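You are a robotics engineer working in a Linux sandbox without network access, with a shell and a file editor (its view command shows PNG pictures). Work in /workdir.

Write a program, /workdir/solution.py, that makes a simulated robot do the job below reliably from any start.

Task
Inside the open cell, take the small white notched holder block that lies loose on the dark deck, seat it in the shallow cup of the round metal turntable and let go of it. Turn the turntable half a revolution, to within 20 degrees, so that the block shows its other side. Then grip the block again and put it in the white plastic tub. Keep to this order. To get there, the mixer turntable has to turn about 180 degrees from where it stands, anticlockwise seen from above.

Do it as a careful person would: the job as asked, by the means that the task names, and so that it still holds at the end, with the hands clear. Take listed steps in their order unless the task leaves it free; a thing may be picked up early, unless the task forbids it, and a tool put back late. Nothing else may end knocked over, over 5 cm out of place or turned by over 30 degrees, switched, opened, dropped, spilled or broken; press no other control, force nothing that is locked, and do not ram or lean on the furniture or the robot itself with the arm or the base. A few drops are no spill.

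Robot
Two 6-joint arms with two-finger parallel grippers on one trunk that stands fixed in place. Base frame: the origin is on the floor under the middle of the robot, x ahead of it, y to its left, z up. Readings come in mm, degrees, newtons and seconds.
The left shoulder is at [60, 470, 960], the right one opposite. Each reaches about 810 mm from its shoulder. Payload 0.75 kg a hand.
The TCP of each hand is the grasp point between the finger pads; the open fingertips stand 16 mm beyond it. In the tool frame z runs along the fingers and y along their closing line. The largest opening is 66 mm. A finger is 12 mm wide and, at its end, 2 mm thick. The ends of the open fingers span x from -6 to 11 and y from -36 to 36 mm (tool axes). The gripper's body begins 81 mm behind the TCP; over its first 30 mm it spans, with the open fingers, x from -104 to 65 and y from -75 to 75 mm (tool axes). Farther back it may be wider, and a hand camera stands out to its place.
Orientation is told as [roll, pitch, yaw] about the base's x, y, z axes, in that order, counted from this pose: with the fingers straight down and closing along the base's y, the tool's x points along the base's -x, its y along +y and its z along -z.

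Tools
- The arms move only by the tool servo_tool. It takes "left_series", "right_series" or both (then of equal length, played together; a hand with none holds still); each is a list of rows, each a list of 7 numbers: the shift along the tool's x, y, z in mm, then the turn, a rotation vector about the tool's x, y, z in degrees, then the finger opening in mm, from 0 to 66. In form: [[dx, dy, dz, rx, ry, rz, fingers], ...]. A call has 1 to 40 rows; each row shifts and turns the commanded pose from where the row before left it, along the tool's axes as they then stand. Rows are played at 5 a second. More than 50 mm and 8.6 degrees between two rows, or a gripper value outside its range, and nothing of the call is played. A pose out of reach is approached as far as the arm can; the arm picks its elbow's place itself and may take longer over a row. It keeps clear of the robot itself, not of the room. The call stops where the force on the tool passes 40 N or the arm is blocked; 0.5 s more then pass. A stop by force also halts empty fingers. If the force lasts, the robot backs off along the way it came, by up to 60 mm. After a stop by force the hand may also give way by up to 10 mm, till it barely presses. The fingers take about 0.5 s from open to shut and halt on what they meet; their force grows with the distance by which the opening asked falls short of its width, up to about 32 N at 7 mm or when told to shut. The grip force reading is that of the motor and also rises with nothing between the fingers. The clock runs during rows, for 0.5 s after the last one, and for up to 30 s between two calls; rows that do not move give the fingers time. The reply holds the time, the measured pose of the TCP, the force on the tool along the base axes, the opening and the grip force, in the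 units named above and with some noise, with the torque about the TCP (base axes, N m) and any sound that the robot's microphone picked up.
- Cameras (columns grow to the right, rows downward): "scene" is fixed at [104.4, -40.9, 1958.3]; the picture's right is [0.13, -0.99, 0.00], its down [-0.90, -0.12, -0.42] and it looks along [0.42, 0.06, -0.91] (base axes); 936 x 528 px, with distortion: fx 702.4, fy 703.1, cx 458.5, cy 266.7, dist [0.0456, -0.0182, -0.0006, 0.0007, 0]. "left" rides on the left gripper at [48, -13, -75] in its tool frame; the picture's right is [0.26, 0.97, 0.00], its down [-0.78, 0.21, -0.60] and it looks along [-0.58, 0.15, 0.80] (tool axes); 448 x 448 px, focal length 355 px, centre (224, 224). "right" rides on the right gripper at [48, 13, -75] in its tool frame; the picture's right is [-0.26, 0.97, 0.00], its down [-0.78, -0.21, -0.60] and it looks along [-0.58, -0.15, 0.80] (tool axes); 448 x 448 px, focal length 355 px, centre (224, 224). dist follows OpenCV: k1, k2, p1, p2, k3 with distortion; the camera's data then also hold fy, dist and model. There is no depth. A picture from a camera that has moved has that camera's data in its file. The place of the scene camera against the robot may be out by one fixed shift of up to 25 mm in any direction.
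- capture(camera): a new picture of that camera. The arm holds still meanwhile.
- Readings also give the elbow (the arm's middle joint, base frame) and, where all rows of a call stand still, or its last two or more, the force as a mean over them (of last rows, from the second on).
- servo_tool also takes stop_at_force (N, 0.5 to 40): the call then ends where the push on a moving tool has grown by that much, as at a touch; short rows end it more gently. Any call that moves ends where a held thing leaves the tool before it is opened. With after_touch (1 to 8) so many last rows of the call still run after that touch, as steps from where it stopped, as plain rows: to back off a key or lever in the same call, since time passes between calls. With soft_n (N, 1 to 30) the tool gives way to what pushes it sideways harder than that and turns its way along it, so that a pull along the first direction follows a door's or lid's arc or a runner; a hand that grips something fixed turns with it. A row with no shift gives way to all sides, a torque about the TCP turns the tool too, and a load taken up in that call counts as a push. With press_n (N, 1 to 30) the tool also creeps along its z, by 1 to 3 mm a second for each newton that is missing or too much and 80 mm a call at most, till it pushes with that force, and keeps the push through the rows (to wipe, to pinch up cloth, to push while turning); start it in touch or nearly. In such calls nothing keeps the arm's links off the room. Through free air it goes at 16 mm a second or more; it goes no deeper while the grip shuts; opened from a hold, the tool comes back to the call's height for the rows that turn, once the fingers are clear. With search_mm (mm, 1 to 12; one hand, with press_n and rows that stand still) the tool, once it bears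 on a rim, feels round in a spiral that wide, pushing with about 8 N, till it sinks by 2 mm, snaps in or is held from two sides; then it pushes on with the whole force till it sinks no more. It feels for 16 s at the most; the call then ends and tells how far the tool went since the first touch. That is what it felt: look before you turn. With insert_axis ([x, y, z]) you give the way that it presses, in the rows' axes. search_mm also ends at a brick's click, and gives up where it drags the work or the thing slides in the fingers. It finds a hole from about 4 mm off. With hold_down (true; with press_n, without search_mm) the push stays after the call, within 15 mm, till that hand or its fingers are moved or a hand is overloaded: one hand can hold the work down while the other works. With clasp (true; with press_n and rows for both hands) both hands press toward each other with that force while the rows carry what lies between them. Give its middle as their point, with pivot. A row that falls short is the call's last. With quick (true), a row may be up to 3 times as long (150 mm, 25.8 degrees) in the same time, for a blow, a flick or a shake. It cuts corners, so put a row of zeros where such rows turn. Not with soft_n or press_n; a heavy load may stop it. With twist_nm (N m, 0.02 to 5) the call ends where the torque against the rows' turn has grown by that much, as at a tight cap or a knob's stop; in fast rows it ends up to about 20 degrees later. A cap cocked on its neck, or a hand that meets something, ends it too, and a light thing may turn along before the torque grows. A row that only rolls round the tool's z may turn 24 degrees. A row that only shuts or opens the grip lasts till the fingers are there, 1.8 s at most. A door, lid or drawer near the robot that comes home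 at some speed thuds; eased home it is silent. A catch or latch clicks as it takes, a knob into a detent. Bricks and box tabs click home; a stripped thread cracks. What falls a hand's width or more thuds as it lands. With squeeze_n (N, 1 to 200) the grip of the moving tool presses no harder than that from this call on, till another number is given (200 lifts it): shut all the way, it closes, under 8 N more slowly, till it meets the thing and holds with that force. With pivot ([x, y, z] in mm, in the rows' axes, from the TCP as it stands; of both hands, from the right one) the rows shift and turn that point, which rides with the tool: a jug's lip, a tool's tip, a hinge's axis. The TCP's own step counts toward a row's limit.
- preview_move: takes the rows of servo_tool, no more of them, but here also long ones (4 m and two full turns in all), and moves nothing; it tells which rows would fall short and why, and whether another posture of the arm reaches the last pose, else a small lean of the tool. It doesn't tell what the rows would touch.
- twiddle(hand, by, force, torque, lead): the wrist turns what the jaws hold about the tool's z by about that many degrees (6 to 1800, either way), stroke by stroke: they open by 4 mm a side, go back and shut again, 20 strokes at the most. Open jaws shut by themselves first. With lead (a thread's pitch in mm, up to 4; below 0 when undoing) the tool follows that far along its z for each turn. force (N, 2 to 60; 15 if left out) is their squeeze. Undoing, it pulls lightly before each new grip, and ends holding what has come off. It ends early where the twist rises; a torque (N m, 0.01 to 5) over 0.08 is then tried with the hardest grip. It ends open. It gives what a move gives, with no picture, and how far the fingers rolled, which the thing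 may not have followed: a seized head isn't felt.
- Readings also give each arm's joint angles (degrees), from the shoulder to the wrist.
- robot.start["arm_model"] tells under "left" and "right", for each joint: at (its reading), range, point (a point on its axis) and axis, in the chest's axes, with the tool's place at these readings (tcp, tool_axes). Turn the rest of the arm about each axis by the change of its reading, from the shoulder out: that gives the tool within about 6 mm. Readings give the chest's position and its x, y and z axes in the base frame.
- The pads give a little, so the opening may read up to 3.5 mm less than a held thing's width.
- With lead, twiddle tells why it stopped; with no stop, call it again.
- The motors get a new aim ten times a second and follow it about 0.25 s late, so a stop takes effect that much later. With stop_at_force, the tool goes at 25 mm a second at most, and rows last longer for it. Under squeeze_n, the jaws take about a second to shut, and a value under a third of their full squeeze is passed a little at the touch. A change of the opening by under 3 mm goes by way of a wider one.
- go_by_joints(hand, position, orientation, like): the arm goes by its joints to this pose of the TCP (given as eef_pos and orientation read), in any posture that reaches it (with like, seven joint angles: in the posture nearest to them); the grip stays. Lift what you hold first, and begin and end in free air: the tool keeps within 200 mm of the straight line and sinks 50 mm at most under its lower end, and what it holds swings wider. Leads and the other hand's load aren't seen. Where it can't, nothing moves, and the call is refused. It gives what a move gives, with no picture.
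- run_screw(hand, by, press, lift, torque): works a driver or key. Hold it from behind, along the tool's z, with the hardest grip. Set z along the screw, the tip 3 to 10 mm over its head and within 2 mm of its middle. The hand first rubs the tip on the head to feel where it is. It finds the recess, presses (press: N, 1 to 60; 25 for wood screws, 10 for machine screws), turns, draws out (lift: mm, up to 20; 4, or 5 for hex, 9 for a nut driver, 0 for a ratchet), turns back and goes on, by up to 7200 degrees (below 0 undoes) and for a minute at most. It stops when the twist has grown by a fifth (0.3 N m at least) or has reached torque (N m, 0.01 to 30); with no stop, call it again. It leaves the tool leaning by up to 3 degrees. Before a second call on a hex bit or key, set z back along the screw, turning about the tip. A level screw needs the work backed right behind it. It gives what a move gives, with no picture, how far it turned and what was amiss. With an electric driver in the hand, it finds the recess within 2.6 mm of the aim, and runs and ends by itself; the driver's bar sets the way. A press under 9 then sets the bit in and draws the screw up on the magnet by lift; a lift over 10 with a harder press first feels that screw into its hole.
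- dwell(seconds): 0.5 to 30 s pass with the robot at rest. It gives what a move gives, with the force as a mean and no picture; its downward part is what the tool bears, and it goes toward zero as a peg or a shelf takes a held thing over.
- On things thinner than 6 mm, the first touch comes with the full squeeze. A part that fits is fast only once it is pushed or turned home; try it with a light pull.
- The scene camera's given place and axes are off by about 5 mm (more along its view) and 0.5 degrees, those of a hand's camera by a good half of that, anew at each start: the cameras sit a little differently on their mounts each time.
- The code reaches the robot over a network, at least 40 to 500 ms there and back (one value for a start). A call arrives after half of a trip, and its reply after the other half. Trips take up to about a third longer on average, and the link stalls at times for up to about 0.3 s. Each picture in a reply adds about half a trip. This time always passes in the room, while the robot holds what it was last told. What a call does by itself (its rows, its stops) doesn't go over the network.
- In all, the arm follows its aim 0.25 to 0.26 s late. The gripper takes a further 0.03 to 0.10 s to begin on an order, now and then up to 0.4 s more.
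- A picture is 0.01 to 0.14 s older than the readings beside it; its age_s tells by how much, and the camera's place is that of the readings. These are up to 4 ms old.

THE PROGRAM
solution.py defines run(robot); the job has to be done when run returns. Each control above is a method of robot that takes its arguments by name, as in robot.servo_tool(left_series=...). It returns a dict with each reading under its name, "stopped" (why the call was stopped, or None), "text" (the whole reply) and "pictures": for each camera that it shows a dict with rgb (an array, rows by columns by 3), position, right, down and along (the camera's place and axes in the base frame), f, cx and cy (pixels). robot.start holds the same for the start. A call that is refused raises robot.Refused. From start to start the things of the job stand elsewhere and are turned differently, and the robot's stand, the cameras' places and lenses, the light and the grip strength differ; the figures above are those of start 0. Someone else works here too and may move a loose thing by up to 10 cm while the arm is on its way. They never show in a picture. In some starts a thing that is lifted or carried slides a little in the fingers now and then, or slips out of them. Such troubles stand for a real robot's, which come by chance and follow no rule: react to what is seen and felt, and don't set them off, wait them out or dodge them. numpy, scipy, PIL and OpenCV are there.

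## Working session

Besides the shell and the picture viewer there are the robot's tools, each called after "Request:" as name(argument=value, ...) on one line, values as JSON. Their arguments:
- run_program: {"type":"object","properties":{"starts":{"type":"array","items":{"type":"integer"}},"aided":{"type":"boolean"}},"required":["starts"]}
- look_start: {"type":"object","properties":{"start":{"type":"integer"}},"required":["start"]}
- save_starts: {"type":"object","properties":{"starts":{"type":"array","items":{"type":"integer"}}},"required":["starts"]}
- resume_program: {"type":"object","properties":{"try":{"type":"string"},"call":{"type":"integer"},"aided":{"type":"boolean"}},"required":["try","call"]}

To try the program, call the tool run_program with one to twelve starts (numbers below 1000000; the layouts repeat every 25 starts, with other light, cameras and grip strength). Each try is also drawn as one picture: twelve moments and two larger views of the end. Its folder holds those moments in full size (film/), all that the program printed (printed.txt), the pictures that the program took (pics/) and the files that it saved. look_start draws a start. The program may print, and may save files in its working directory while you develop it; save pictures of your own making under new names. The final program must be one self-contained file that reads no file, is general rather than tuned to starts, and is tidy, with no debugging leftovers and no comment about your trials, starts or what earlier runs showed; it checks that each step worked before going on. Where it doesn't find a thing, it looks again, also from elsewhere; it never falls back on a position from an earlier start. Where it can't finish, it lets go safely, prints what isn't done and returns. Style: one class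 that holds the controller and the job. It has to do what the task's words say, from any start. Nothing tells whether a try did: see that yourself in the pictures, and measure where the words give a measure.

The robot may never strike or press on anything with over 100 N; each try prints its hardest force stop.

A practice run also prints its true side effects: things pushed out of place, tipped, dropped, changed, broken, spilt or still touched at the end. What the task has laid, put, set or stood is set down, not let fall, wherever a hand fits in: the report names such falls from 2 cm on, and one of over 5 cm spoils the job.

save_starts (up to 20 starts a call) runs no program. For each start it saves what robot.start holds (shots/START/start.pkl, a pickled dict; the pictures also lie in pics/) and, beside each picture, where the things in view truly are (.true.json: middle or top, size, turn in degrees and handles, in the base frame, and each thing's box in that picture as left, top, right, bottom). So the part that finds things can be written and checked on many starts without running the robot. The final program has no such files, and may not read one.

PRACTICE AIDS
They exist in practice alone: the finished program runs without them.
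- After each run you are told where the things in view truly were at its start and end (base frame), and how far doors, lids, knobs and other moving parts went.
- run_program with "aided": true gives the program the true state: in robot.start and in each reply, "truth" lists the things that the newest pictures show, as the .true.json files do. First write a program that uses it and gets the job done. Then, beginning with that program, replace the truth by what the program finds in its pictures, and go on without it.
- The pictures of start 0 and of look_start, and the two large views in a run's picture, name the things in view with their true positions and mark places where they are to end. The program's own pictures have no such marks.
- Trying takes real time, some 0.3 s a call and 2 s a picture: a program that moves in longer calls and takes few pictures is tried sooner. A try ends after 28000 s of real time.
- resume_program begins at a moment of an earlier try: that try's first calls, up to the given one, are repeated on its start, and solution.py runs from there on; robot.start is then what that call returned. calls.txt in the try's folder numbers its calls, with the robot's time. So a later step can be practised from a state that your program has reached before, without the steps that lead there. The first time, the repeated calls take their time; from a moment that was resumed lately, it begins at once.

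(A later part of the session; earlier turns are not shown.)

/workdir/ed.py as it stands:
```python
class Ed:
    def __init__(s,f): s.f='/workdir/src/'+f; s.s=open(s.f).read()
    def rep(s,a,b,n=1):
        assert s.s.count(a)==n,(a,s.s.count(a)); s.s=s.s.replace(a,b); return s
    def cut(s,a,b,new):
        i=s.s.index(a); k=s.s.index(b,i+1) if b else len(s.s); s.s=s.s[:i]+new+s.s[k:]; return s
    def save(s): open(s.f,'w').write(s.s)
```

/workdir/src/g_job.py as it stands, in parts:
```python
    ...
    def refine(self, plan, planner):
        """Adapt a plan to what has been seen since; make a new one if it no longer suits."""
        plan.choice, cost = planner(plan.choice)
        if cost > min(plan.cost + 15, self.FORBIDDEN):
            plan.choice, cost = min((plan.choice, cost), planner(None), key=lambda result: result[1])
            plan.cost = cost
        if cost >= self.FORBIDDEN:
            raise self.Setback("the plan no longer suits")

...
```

```bash
cd /workdir && cat src/b_kin.py src/c_shape.py; cat mk.py
```

```text
    # ---------------------------------------------------------------- kinematics

    def links(self, hand, joints):
        """Poses of upper arm, forearm and tool."""
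        q, side = np.moveaxis(np.asarray(joints, float), -1, 0), self.SIDE[hand]
        upper = frame(self.SHOULDER[hand]) @ spin(2, side * q[0]) @ spin(1, q[1])
        fore = upper @ frame(self.UPPER_ARM) @ spin(1, q[2]) @ spin(2, side * q[3])
        wrist = fore @ frame((0, 0, self.FOREARM)) @ spin(1, q[4]) @ spin(2, side * q[5])
        return upper, fore, wrist @ frame((0, 0, self.HAND))

    def joints_for(self, hand, tool):
        """Elbow-up joint angles for a tool pose, and by how much the pose is out of reach."""
        side, upper = self.SIDE[hand], norm(self.UPPER_ARM)
        wrist = tool[..., :3, 3] - self.HAND * tool[..., :3, 2] - self.SHOULDER[hand]
        span = norm(wrist)
        heading = np.degrees(np.arctan2(wrist[..., 1], wrist[..., 0]))
        bend = np.arccos(np.clip((span**2 - upper**2 - self.FOREARM**2) / (2 * upper * self.FOREARM), -1, 1))
        lean = np.arctan2(norm(wrist[..., :2]), wrist[..., 2])
        lean = lean - np.arctan2(self.FOREARM * np.sin(bend), upper + self.FOREARM * np.cos(bend))
        crank = np.arctan2(self.UPPER_ARM[0], self.UPPER_ARM[2])
        rest = inverse(spin(2, heading) @ spin(1, np.degrees(lean + bend))) @ tool
        angles = [np.radians(side * heading), lean - crank, bend + crank,
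                  side * np.arctan2(rest[..., 1, 2], rest[..., 0, 2]),
                  np.arccos(np.clip(rest[..., 2, 2], -1, 1)),
                  side * np.arctan2(rest[..., 2, 1], -rest[..., 2, 0])]
        return np.degrees(np.stack(angles, -1)), np.maximum(span - upper - self.FOREARM, 0)

    @staticmethod
    def gravity_load(joints):
        """Rough share of the weight that each joint bears."""
        q = np.radians(np.moveaxis(joints, -1, 0))
        upper, fore, hand, none = np.sin(q[1] + 0.2), np.sin(q[1] + q[2]), np.sin(q[1] + q[2] + q[4]), 0 * q[0]
        return np.stack([none, 0.55 * upper + 0.35 * fore + 0.1 * hand, 0.8 * fore + 0.2 * hand, none, hand, none], -1)

    def joint_error(self, hand, joints, state=None):
        """What the true joint angles differ by from the motors' readings."""
        error = (self.state if state is None else state)[..., self.slot[hand]]
        return error[..., :6] + error[..., 6:] * self.gravity_load(joints)

    def joints(self, hand):
        """Best estimate of the true joint angles."""
        return self.read[hand] + self.joint_error(hand, self.read[hand])

    # ---------------------------------------------------------------- shapes

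    @staticmethod
    def solid(pieces, spacing):
        """Edge samples (place, direction, normals of the faces left and right) of convex pieces."""
        edges = []
        for hull in map(ConvexHull, pieces):
            normals = hull.equations[:, :3]
            for face, corner in itertools.product(range(len(normals)), range(3)):
                other = hull.neighbors[face, corner]
                if normals[face] @ normals[other] < 0.9999:
                    start, end = hull.points[np.delete(hull.simplices[face], corner)]
                    count = int(round(norm(end - start) / spacing))
                    along = unit(np.cross(normals[face], normals[other]))
                    edges += [(start + (end - start) * (i + 0.5) / count, along, normals[face], normals[other])
                              for i in range(count)]
        return np.array(edges)

    @staticmethod
    def loop(length, width, corner, height, spacing):
        """Points and outward normals round a level rectangle with round corners."""
        points, normals = [], []
        centres = np.array([(1, 1), (-1, 1), (-1, -1), (1, -1)]) * (length / 2 - corner, width / 2 - corner)
        for k, centre in enumerate(centres):
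            count = int(np.ceil(np.pi / 2 * corner / spacing))
            straight = centres[(k + 1) % 4] - centre
            places = [(centre, k + (i + 0.5) / count) for i in range(count)]
            count = int(norm(straight) / spacing)
            places += [(centre + straight * (i + 0.5) / count, k + 1) for i in range(count)]
            for origin, quarters in places:
                normals.append(spin(2, 90 * quarters)[:3, 0])
                points.append(np.append(origin, height) + corner * normals[-1])
        return np.array(points), np.array(normals)

    @staticmethod
    def border(points, outward, behind=(0, 0, -1), face=(0, 0, 1)):
        """Edge samples round a face that looks brighter than what lies outward of it."""
        return np.stack(np.broadcast_arrays(points, np.cross(face, outward), face, behind), 1)

    def block_shape(self):
        """A plate with two trapezoid ridges; the pieces are shrunk by the radius of their round edges."""
        radius, plate = 0.85, 10.15
        length, width, height = self.BLOCK / 2 - radius
        level = plate - height - 2 * radius
        profile = [(4.25, level), (length, level), (18.75, height), (25.6, height)]
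        pieces = [list(itertools.product((-length, length), (-width, width), (-height, level)))]
        pieces += [[(end * u, v, w) for u, w in profile for v in (-width, width)] for end in (-1, 1)]
        return SimpleNamespace(edges=self.solid(pieces, 2.5), radius=radius, blur=2.0,
                               hulls=[ConvexHull(piece).equations for piece in pieces])

    def cup_shape(self):
        """Both edges of the rim and the edge of the floor, about the middle of the floor."""
        size = 2 * self.RIM_OUTER
        outer, out = self.loop(size, size, self.RIM_OUTER, self.RIM_DEPTH, 5)
        floor = out * self.RIM_INNER
        edges = [self.border(outer, out), self.border(floor + (0, 0, self.RIM_DEPTH), -out)[::2],
                 self.border(floor, out, behind=out + (0, 0, 0.3))[::2]]
        body = np.vstack([outer[::5], outer[::5] - (0, 0, 25)])
        return SimpleNamespace(edges=np.vstack(edges), radius=0, blur=2.0, hulls=[ConvexHull(body).equations])

    def tub_shape(self):
        """Both edges of the flange and the foot, about the middle of the underside."""
        length, width, height = self.TUB
        outer, out = self.loop(length, width, self.TUB_CORNER, height, 4)
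        foot, wall = self.loop(length - 2 * self.TUB_TAPER, width - 2 * self.TUB_TAPER, 26, 1.7, 10)
        edges = [self.border(outer, out), self.border(outer - self.TUB_FLANGE * out, -out)[::3],
                 self.border(foot, (0, 0, -1), face=unit(wall - (0, 0, 0.2)))]
        body = np.vstack([outer[::3], foot[::3]])
        mouth = (outer - self.TUB_FLANGE * out)[::3]
        return SimpleNamespace(edges=np.vstack(edges), radius=0, blur=3.0, hulls=[ConvexHull(body).equations],
                               mouth=ConvexHull(np.vstack([mouth, mouth + (0, 0, 0.5)])).equations)

    def finger_shape(self):
        """The outline of the open fingers as the hand's camera sees it."""
        lines = [((8.3, 0, 16.2), (-0.7, 0, 16.2), 8), ((-1.6, 0.1, 15.2), (-19.8, 5.1, -35), 22),
                 ((16.8, 19.9, -25), (8.9, 2.1, 15.2), 18)]
        edges = []
        for side, (start, end, count) in itertools.product((-1, 1), lines):
            points = (np.linspace(start, end, count) + (0, self.OPEN / 2, 0)) * (1, side, 1)
            edges += [(point, side * unit(points[0] - points[-1]), (0, 0, -1), (0, 0, 1)) for point in points]
        return SimpleNamespace(edges=np.array(edges), radius=0, blur=0.5, hulls=[])

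import glob,sys
src=''.join(open(f).read() for f in sorted(glob.glob('/workdir/src/*.py')))
open('/workdir/job.py','w').write(src)
open('/workdir/dev.py','w').write(src+open('/workdir/dev_tail.py').read())
if 'dev' in sys.argv: open('/workdir/solution.py','w').write(open('/workdir/dev.py').read())
if 'final' in sys.argv: open('/workdir/solution.py','w').write(src)
```

```bash
cd /workdir && cat src/d_see.py
```

```text
    # ---------------------------------------------------------------- seeing

    def start_filter(self):
        """One Kalman filter holds the errors of the arms and cameras and the poses of the things."""
        mount = [2.0, 2.0, 3.0, 0.4, 0.4, 0.4]
        spread = {"left": self.JOINT_DOUBT, "right": self.JOINT_DOUBT, "left camera": mount, "right camera": mount,
                  "scene camera": [14, 14, 14, 0.6, 0.6, 0.6],
                  "picture": [0] * 6, "cup": [0] * 6, "tub": [0] * 6, "block": [0] * 6}
        ends = np.cumsum([len(values) for values in spread.values()])
        self.slot = {name: slice(end - len(spread[name]), end) for name, end in zip(spread, ends)}
        self.state = np.zeros(ends[-1])
        self.covariance = np.diag(np.concatenate(list(spread.values())) ** 2.0)
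        self.anchor = {}
        self.shape = {"cup": self.cup_shape(), "tub": self.tub_shape(), "block": self.block_shape(),
                      "fingers": self.finger_shape()}

    def reset(self, name, spread):
        slot = self.slot[name]
        self.state[slot] = self.covariance[slot] = self.covariance[:, slot] = 0
        self.covariance[slot, slot] = np.diag(np.square(spread))

    def loosen(self, name, spread):
        index = self.slot[name].start + np.arange(len(spread))
        self.covariance[index, index] += np.square(spread)

    def attach(self, name, parent, pose, spread):
        """Take a thing to lie at about this pose in the frame of its parent."""
        self.anchor[name] = parent, pose
        self.reset(name, spread)

    def local_pose(self, name, state=None):
        change, pose = (self.state if state is None else state)[..., self.slot[name]], self.anchor[name][1]
        turn = spin(2, change[..., 5]) @ spin(1, change[..., 4]) @ spin(0, change[..., 3])
        return frame(pose[:3, 3] + change[..., :3]) @ turn @ frame(-pose[:3, 3]) @ pose

    def pose(self, name, state=None):
        """Best estimate of the pose of a hand or a thing in the base frame."""
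        if name == "base":
            return np.eye(4)
        if name in self.SIDE:
            return self.links(name, self.read[name] + self.joint_error(name, self.read[name], state))[2]
        return self.pose(self.anchor[name][0], state) @ self.local_pose(name, state)

    @staticmethod
    def camera_pose(picture):
        pose = frame(picture["position"])
        axes = np.array([picture["right"], picture["down"], picture["along"]], float).T
        pose[:3, :3] = Rotation.from_matrix(axes).as_matrix()
        return pose

    def view_of(self, camera, picture):
        """Prepare a picture for fitting."""
        given = self.camera_pose(picture)
        grey = picture["rgb"].astype(np.float32).mean(2)
        view = SimpleNamespace(camera=camera, picture=picture, given=given, slopes={}, found=set(),
                               grey=cv2.GaussianBlur(grey, (0, 0), 0.7), free=np.ones(grey.shape, np.uint8))
        if camera in self.SIDE:
            joints = self.joints_for(camera, given @ inverse(self.mount[camera]))[0]
            travelled = norm(joints - self.read_at_picture.get(camera, joints))
            self.loosen(camera, 0.004 * np.sqrt(travelled) * np.array([1, 2, 2, 4, 4, 4]))
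            self.read[camera] = self.read_at_picture[camera] = joints
        self.reset("picture", [0.3, 0.3, 0.3, 0.1, 0.1, 0.1])
        return view

    def eye(self, view, state):
        """Best estimate of the camera's pose."""
        error = state[..., self.slot[view.camera + " camera"]] + state[..., self.slot["picture"]]
        place = self.pose(view.camera, state) @ self.mount[view.camera] if view.camera in self.SIDE else view.given
        return place @ frame(error[..., :3], error[..., 3:])

    @staticmethod
    def project(view, points):
        picture = view.picture
        flat = points[..., :2] / np.maximum(points[..., 2:], 1)
        k1, k2 = picture.get("dist", (0, 0))[:2]
        square = np.minimum((flat**2).sum(-1, keepdims=True), 1)
        focal = picture["f"], picture.get("fy", picture["f"])
        return flat * (1 + k1 * square + k2 * square**2) * focal + (picture["cx"], picture["cy"])

    def mask_fingers(self, view):
        to_camera = inverse(self.eye(view, self.state)) @ self.pose(view.camera)
        for side in (-1, 1):
            corners = (self.FINGER + (0, self.width[view.camera] / 2, 0)) * (1, side, 1)
            pixels = self.project(view, carry(to_camera, corners))
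            cv2.fillConvexPoly(view.free, cv2.convexHull(pixels.round().astype(np.int32)), 0)
        view.free = cv2.erode(view.free, np.ones((9, 9), np.uint8))

    def mask_arms(self, view):
        for hand in self.SIDE:
            centres, radii = self.arm_spheres(hand, self.joints(hand), self.width[hand])
            centres = carry(inverse(self.eye(view, self.state)), centres)
            for centre, radius in zip(centres, radii):
                if centre[2] > 200:
                    pixel = self.project(view, centre).round().astype(int).tolist()
                    cv2.circle(view.free, pixel, int(max(radius - 8, 8) * view.picture["f"] / centre[2]), 0, -1)

    @staticmethod
    def pierces(eye, points, hull, grow, reach):
        """Whether the rays from the eye through the points meet a convex hull within reach times their length."""
        start = hull[:, :3] @ eye + hull[:, 3] - grow
        rate = (points - eye) @ hull[:, :3].T
        meet = -start / np.where(abs(rate) < 1e-9, 1e-9, rate)
        enter = np.where(rate < -1e-9, meet, 0).max(1)
        return enter < np.minimum(np.where(rate < -1e-9, np.inf, meet).min(1), reach)

    def outline(self, view, name, state):
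        """Points spread evenly along a thing's outline in a picture.

        Gives their own coordinates, their pixels, normals that point to the dark side, and which of them show.
        """
        shape = self.shape[name]
        eye_pose, pose = self.eye(view, state), self.pose(self.shape_parent(view, name), state)
        to_camera, eye = inverse(eye_pose) @ pose, (inverse(pose) @ eye_pose)[:3, 3]
        points, along = shape.edges[:, 0], shape.edges[:, 1]
        facing = np.einsum("nij,nj->ni", shape.edges[:, 2:], eye - points)
        outward = np.cross(along, unit(eye - points))
        keep = (facing[:, 0] > 0) & (facing[:, 1] < 0) & (carry(to_camera, points)[:, 2] > 20)
        keep &= 1.2 * norm(outward) > 0.618 * np.arange(len(points)) % 1  # fewer points on a foreshortened edge
        outward = unit(outward)
        points = points + shape.radius * outward
        for hull in shape.hulls if name == "block" else ():
            keep[keep] = ~self.pierces(eye, (points + 0.4 * outward)[keep], hull, shape.radius * 0.5, np.inf)
        points, along = points[keep], along[keep]
        pixels = self.project(view, carry(to_camera, points))
        tangent = unit(self.project(view, carry(to_camera, points + 0.1 * along)) - pixels)
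        shown = self.sample(view.free, pixels[None])[0] > 0 if len(points) else np.zeros(0, bool)
        in_hand = name == "fingers" or self.anchor[name][0] in self.SIDE
        for other in () if in_hand else self.seen - {name}:
            to_other = inverse(self.pose(other, state)) @ pose
            rays = carry(to_other, [eye])[0], carry(to_other, points)
            if (name, other) == ("block", "tub") and self.anchor[name][0] == other:
                shown &= self.pierces(*rays, self.shape[other].mouth, 0, 1)
            elif (name, other) != ("block", "cup"):
                for hull in self.shape[other].hulls:
                    shown &= ~self.pierces(*rays, hull, 2.5, 0.97)
        return points, pixels, tangent[:, ::-1] * (-1, 1), shown

    @staticmethod
    def shape_parent(view, name):
        return view.camera if name == "fingers" else name

    @staticmethod
    def sample(image, pixels, outside=0.0):
        pixels = pixels.astype(np.float32)
        return cv2.remap(image, pixels[..., 0], pixels[..., 1], cv2.INTER_LINEAR, borderValue=outside)

    def contrast(self, name, fall):
        """What a fall in brightness across an outline counts. Off the dark deck the block may be the darker side."""
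        return np.maximum(fall, -0.8 * fall) if name == "block" and self.anchor[name][0] != "base" else fall

    def find_edges(self, view, name, pixels, normals, reach):
        """Offsets along the normals to the nearest strong edges, NaN where there is none, and their contrast."""
        offsets = np.arange(-reach - 1, reach + 1.01, 0.5)
        line = pixels[:, None] + normals[:, None] * offsets[:, None]
        aside = 1.3 * normals[:, None, ::-1] * (-1, 1)
        profile = sum(self.sample(view.grey, line + k * aside, np.nan) for k in (-1, 0, 1)) / 3
        fall, offsets = self.contrast(name, np.nan_to_num(profile[:, :-2] - profile[:, 2:])), offsets[1:-1]
        peak = (fall[:, 1:-1] >= fall[:, :-2]) & (fall[:, 1:-1] >= fall[:, 2:]) & (fall[:, 1:-1] > 2)
        best = np.argmax(peak * np.sqrt(abs(fall[:, 1:-1])) * np.exp(-0.7 * (offsets[1:-1] / reach) ** 2), 1)
        before, at, after = (fall[np.arange(len(best)), best + k] for k in range(3))
        found = offsets[best + 1] + 0.25 * (before - after) / np.minimum(before - 2 * at + after, -1e-6)
        return np.where(peak.any(1), found, np.nan), at

    def linearise(self, view, name, state, points):
        """Pixels of the points, and their derivatives by the state."""
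        states = state + np.vstack([np.zeros(len(state)), 0.01 * np.eye(len(state))])
        to_camera = inverse(self.eye(view, states)) @ self.pose(self.shape_parent(view, name), states)
        pixels = self.project(view, carry(to_camera, points))
        return pixels[0], np.moveaxis(pixels[1:] - pixels[0], 0, -1) / 0.01

    def correct(self, state, slopes, misses, weights):
        """One step of the iterated Kalman update, taken from this state."""
        weighted = slopes.T * weights
        covariance = np.linalg.solve(np.eye(len(state)) + self.covariance @ weighted @ slopes, self.covariance)
        return self.state + covariance @ weighted @ (misses + slopes @ (state - self.state)), covariance

    def fit(self, view, name, state, shift, blur):
        """Fit the outline of a thing to the edges of a picture, from a guess and a shift of its image."""
        points, pixels = self.outline(view, name, state)[:2]
        aim = pixels + shift
        for _ in range(3):
            pixels, slopes = self.linearise(view, name, state, points)
            state = self.correct(state, slopes.reshape(-1, len(state)), (aim - pixels).ravel(), 1 / len(points))[0]
        for reach in (3 + 2 * blur, 3 + 2 * blur, 3 + blur, 3 + blur / 2, 3, 2.5, 2.5):
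            points, pixels, normals, shown = self.outline(view, name, state)
            if shown.sum() < 10:
                return None
            points, pixels, normals = points[shown], pixels[shown], normals[shown]
            misses, contrast = self.find_edges(view, name, pixels, normals, reach)
            found = np.isfinite(misses)
            misses = np.nan_to_num(misses)
            slopes = np.einsum("ni,nij->nj", normals, self.linearise(view, name, state, points)[1])
            new, left = state, misses
            for _ in range(4):
                weights = found / (1 + (4 * left / reach) ** 2) * min(1, 30 / len(points)) / 0.5**2
                new, covariance = self.correct(state, slopes, misses, weights)
                left = misses - slopes @ (new - state)
            state = new
        tolerance = max(1.2, 0.4 * self.scale(view, name, state))
        good = found & (abs(left) < tolerance) & (contrast > 0.15 * np.median(contrast))
        change = state - self.state
        surprise = change @ np.linalg.solve(self.covariance + 1e-9 * np.eye(len(state)), change)
        return SimpleNamespace(
            state=state, covariance=(covariance + covariance.T) / 2, anchor=dict(self.anchor),
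            share=good.mean(), shown=shown.mean(), count=good.sum(), surprise=surprise,
            merit=good.mean() * shown.mean() ** 0.15 - surprise / 300)

    def scale(self, view, name, state):
        """Pixels per mm at a thing."""
        depth = (inverse(self.eye(view, state)) @ self.pose(self.shape_parent(view, name), state))[2, 3]
        return view.picture["f"] / max(depth, 80)

    def match(self, view, name, state, radius):
        """Best shift of a thing's outline within a radius in the picture: its score, the shift and the blur used."""
        points, pixels, normals = self.outline(view, name, state)[:3]
        if len(points) < 10:
            return -1, None, None
        scale = self.scale(view, name, state)
        blur = 2 ** np.clip(np.round(2 * np.log2(self.shape[name].blur * scale)) / 2, 0, 2.5)
        if blur not in view.slopes:
            smooth = cv2.GaussianBlur(view.grey, (0, 0), blur)
            slope = np.dstack([cv2.Sobel(smooth, cv2.CV_32F, 1, 0), cv2.Sobel(smooth, cv2.CV_32F, 0, 1)]) * blur / 8
            view.slopes[blur] = (slope * view.free[..., None] / (norm(slope)[..., None] + 8)).astype(np.float32)
        count = min(int(radius * scale / blur) + 1, 30)
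        shifts = blur * (np.indices((2 * count + 1,) * 2).reshape(2, -1).T - count)
        some = slice(None, None, 1 + len(points) // 70)
        slope = self.sample(view.slopes[blur], pixels[some] + shifts[:, None])
        fall = self.contrast(name, -np.einsum("snk,nk->sn", slope, normals[some]))
        scores = (fall * abs(fall) / (norm(slope) + 1e-3)).mean(1)
        return scores.max(), shifts[scores.argmax()], blur

    def best_fit(self, view, name, changes, radius, tries=4, suits=bool):
        """Best sound fit from guesses that differ from the belief by these changes; None if there is none."""
        slot = self.slot[view.camera + " camera" if name == "fingers" else name]
        matches = []
        for change in changes:
            state = self.state.copy()
            state[slot] += change
            matches.append((*self.match(view, name, state, radius), state))
        matches.sort(key=lambda match: -match[0])
        best = None
        for score, shift, blur, state in matches[:tries]:
            fit = self.fit(view, name, state, shift, blur) if score > 0.06 else None
            if fit and fit.share > 0.62 and fit.shown > 0.3 and fit.count >= 20 and fit.surprise < 30 and suits(fit):
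                best = fit if best is None or fit.merit > best.merit else best
                if fit.merit > 0.9:
                    break
        return best

    @contextmanager
    def supposing(self):
        """Changes of the belief in here are for trial only."""
        kept = self.state.copy(), self.covariance.copy(), dict(self.anchor)
        yield
        self.state, self.covariance, self.anchor = kept

    def accept(self, view, name, fit):
        self.state, self.covariance, self.anchor = fit.state, fit.covariance, fit.anchor
        view.found.add(name)
        if name != "fingers":
            self.seen.add(name)

    def points_in_sight(self, view, name):
        return self.outline(view, name, self.state)[3].sum()

    def in_sight(self, view, name):
        return self.points_in_sight(view, name) >= 14

    def follow(self, view, name):
        """Look for a thing where it is believed to be. The less sure that place is, the more must show and agree."""
        pixels, slopes = self.linearise(view, name, self.state, np.zeros((1, 3)))
        doubt = np.sqrt(np.trace(slopes[0] @ self.covariance @ slopes[0].T)) / self.scale(view, name, self.state)
        share, shown = np.interp(doubt, (1, 8), (0.5, 0.68)), np.interp(doubt, (6, 12), (0, 0.5))
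        if name == "block" and self.holder:  # half of its outline stays in place however it slides
            share = 0.72
        fits = self.fit(view, name, self.state, 0, 1.5), self.best_fit(view, name, [0], 2 + 2.5 * doubt)
        fits = [fit for fit in fits if fit and fit.share > share and fit.shown > shown and fit.surprise < 30]
        fit = max(fits, key=lambda fit: fit.merit, default=None)
        if view.camera in self.SIDE and not (fit and fit.share > 0.88):
            other = self.second_guess(view, name)
            if other and other.surprise < 10 and other.merit > max(0.68, fit.merit + 0.1 if fit else 0):
                fit = other
        if fit:
            self.accept(view, name, fit)

    def second_guess(self, view, name):
        """The best fit if the block has slid a little, or if the arm is less well known than it seems."""
        changes = [0]
        with self.supposing():
            if name != "block":
                self.loosen(view.camera, 0.3 * self.JOINT_DOUBT)
            elif self.holder:
                self.loosen(name, (3, 0, 3, 0, 6, 0))
                changes = np.outer(np.arange(-16, 17, 4), np.eye(6)[4])
            else:
                self.loosen(name, (3, 3, 0.5, 0, 0, 4))
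            return self.best_fit(view, name, changes, 8)

    def examine(self, camera, picture):
        """Update the belief from a picture."""
        view = self.view_of(camera, picture)
        if camera in self.SIDE:
            if self.finger_fits[camera] < 2 and self.width[camera] > self.OPEN - 0.5:
                fit = self.best_fit(view, "fingers", np.outer((0, -5, 5), np.eye(6)[2]), 8)
                if fit and fit.share > 0.72:
                    self.accept(view, "fingers", fit)
                    self.finger_fits[camera] += 1
            self.mask_fingers(view)
        else:
            self.mask_arms(view)
        weight = {name: self.points_in_sight(view, name) for name in sorted(self.seen)}
        if "block" in weight:  # it is hard to make out against the cup or the tub, but fixed in the hand
            weight["block"] *= 100 if self.holder else 1 if self.anchor["block"][0] == "base" else 0.2
        for name in sorted(weight, key=weight.get, reverse=True):
            if self.in_sight(view, name):
                self.follow(view, name)
        return view

    def look(self, camera):
        return self.examine(camera, self.robot.capture(camera=camera)["pictures"][camera])

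    def whereabouts(self, name, tumbled):
        """Where a thing can be: its parent, its pose in the middle of that area, the area's half sizes, its yaws."""
        if name == "cup":
            return [("base", frame((600, 100, self.CUP_HEIGHT), self.CUP_TILT), (320, 460), [0])]
        middle = self.pose("cup")[:3, 3] * (1, 1, 0) + (0, 0, self.DECK)
        if name == "tub":
            return [("base", frame(middle), (215, 495), range(0, 180, 12))]
        grounds = [("cup", (0, 0, 0), (48, 48)), ("base", middle, (-self.FRONT, 495))]
        if tumbled and "tub" in self.seen:
            grounds.append(("tub", (0, 0, self.TUB_FLOOR), (70, 40)))
        return [(parent, frame(ground) @ frame((0, 0, self.height(rest))) @ rest, area,
                 range(0, 180 if abs(rest[2, 2]) > 0.5 else 360, 12))
                for rest in (self.RESTS if tumbled else [self.UPRIGHT]) for parent, ground, area in grounds]

    def lies_within(self, name, area, fit):
        return fit.shown > 0.5 and (abs(fit.state[self.slot[name]][:2]) < area).all()

    def search(self, view, name, tumbled=False):
        """Look for a thing all over a picture. A block that has tumbled may lie on any side, and not quite flat."""
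        spread = (300, 300, 0.8, 0.3, 0.3, 0) if name == "cup" else (300, 300, 0.4, 0.3, 0.3, 300)
        if name == "block" and tumbled:
            spread = (300, 300, 2.5, 5, 5, 300)
        best = None
        for parent, pose, area, yaws in self.whereabouts(name, tumbled):
            if view.camera == "scene" and parent != "base":  # too coarse for the block against a bright ground
                continue
            lines = (np.linspace(-half, half, half // 35 * 2 + 1)[1::2] for half in area)
            spots = np.array(list(itertools.product(*lines, [0])))
            seen_at = carry(inverse(self.eye(view, self.state)) @ self.pose(parent), spots + pose[:3, 3])
            off_middle = abs(self.project(view, seen_at) / view.grey.shape[::-1] - 0.5).max(1)
            spots = spots[(off_middle < 0.55) & (seen_at[:, 2] > 50)]
            changes = [(x, y, 0, 0, 0, yaw) for x, y, _ in spots for yaw in yaws]
            with self.supposing():
                self.attach(name, parent, pose, spread)
                fit = self.best_fit(view, name, changes, 40, 8, partial(self.lies_within, name, area))
            least = 0.8 if (name, parent) == ("block", "base") else 0.68  # on the dark deck the block shows well
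            if fit and fit.merit > max(least, best.merit + 0.02 if best else 0):
                best = fit
                if fit.merit > 0.96:
                    break
        if best:
            self.accept(view, name, best)
        return best is not None
```

```bash
cd /workdir && python3 - <<'E'
from ed import Ed
Ed('g_job.py').rep("min(plan.cost + 15, self.FORBIDDEN)","min(plan.cost + 7, self.FORBIDDEN)").save()
E
python3 mk.py final && awk 'length>120' solution.py && tail -8 solution.py && python3 -c "import ast;ast.parse(open('solution.py').read())" && md5sum solution.py && grep -n "open(\|pickle\|truth\|import " solution.py; cp solution.py final_026.py
```

```text
                print(f"Done: {steps.pop(0)[0]}.")
        except Exception as trouble:  # whatever the cause, the hands are to be cleared
            print(f"Stopped: {trouble}. Not done: {'; '.join(name for name, _ in steps)}.")
        self.clear_hands()


def run(robot):
    Job(robot).run()
f4402d4b604cf52d93d6d5012ae7f9c5  solution.py
5:import itertools
6:from contextlib import contextmanager
7:from functools import partial
8:from types import SimpleNamespace
10:import cv2
11:import numpy as np
12:from scipy.spatial import ConvexHull
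13:from scipy.spatial.transform import Rotation
```

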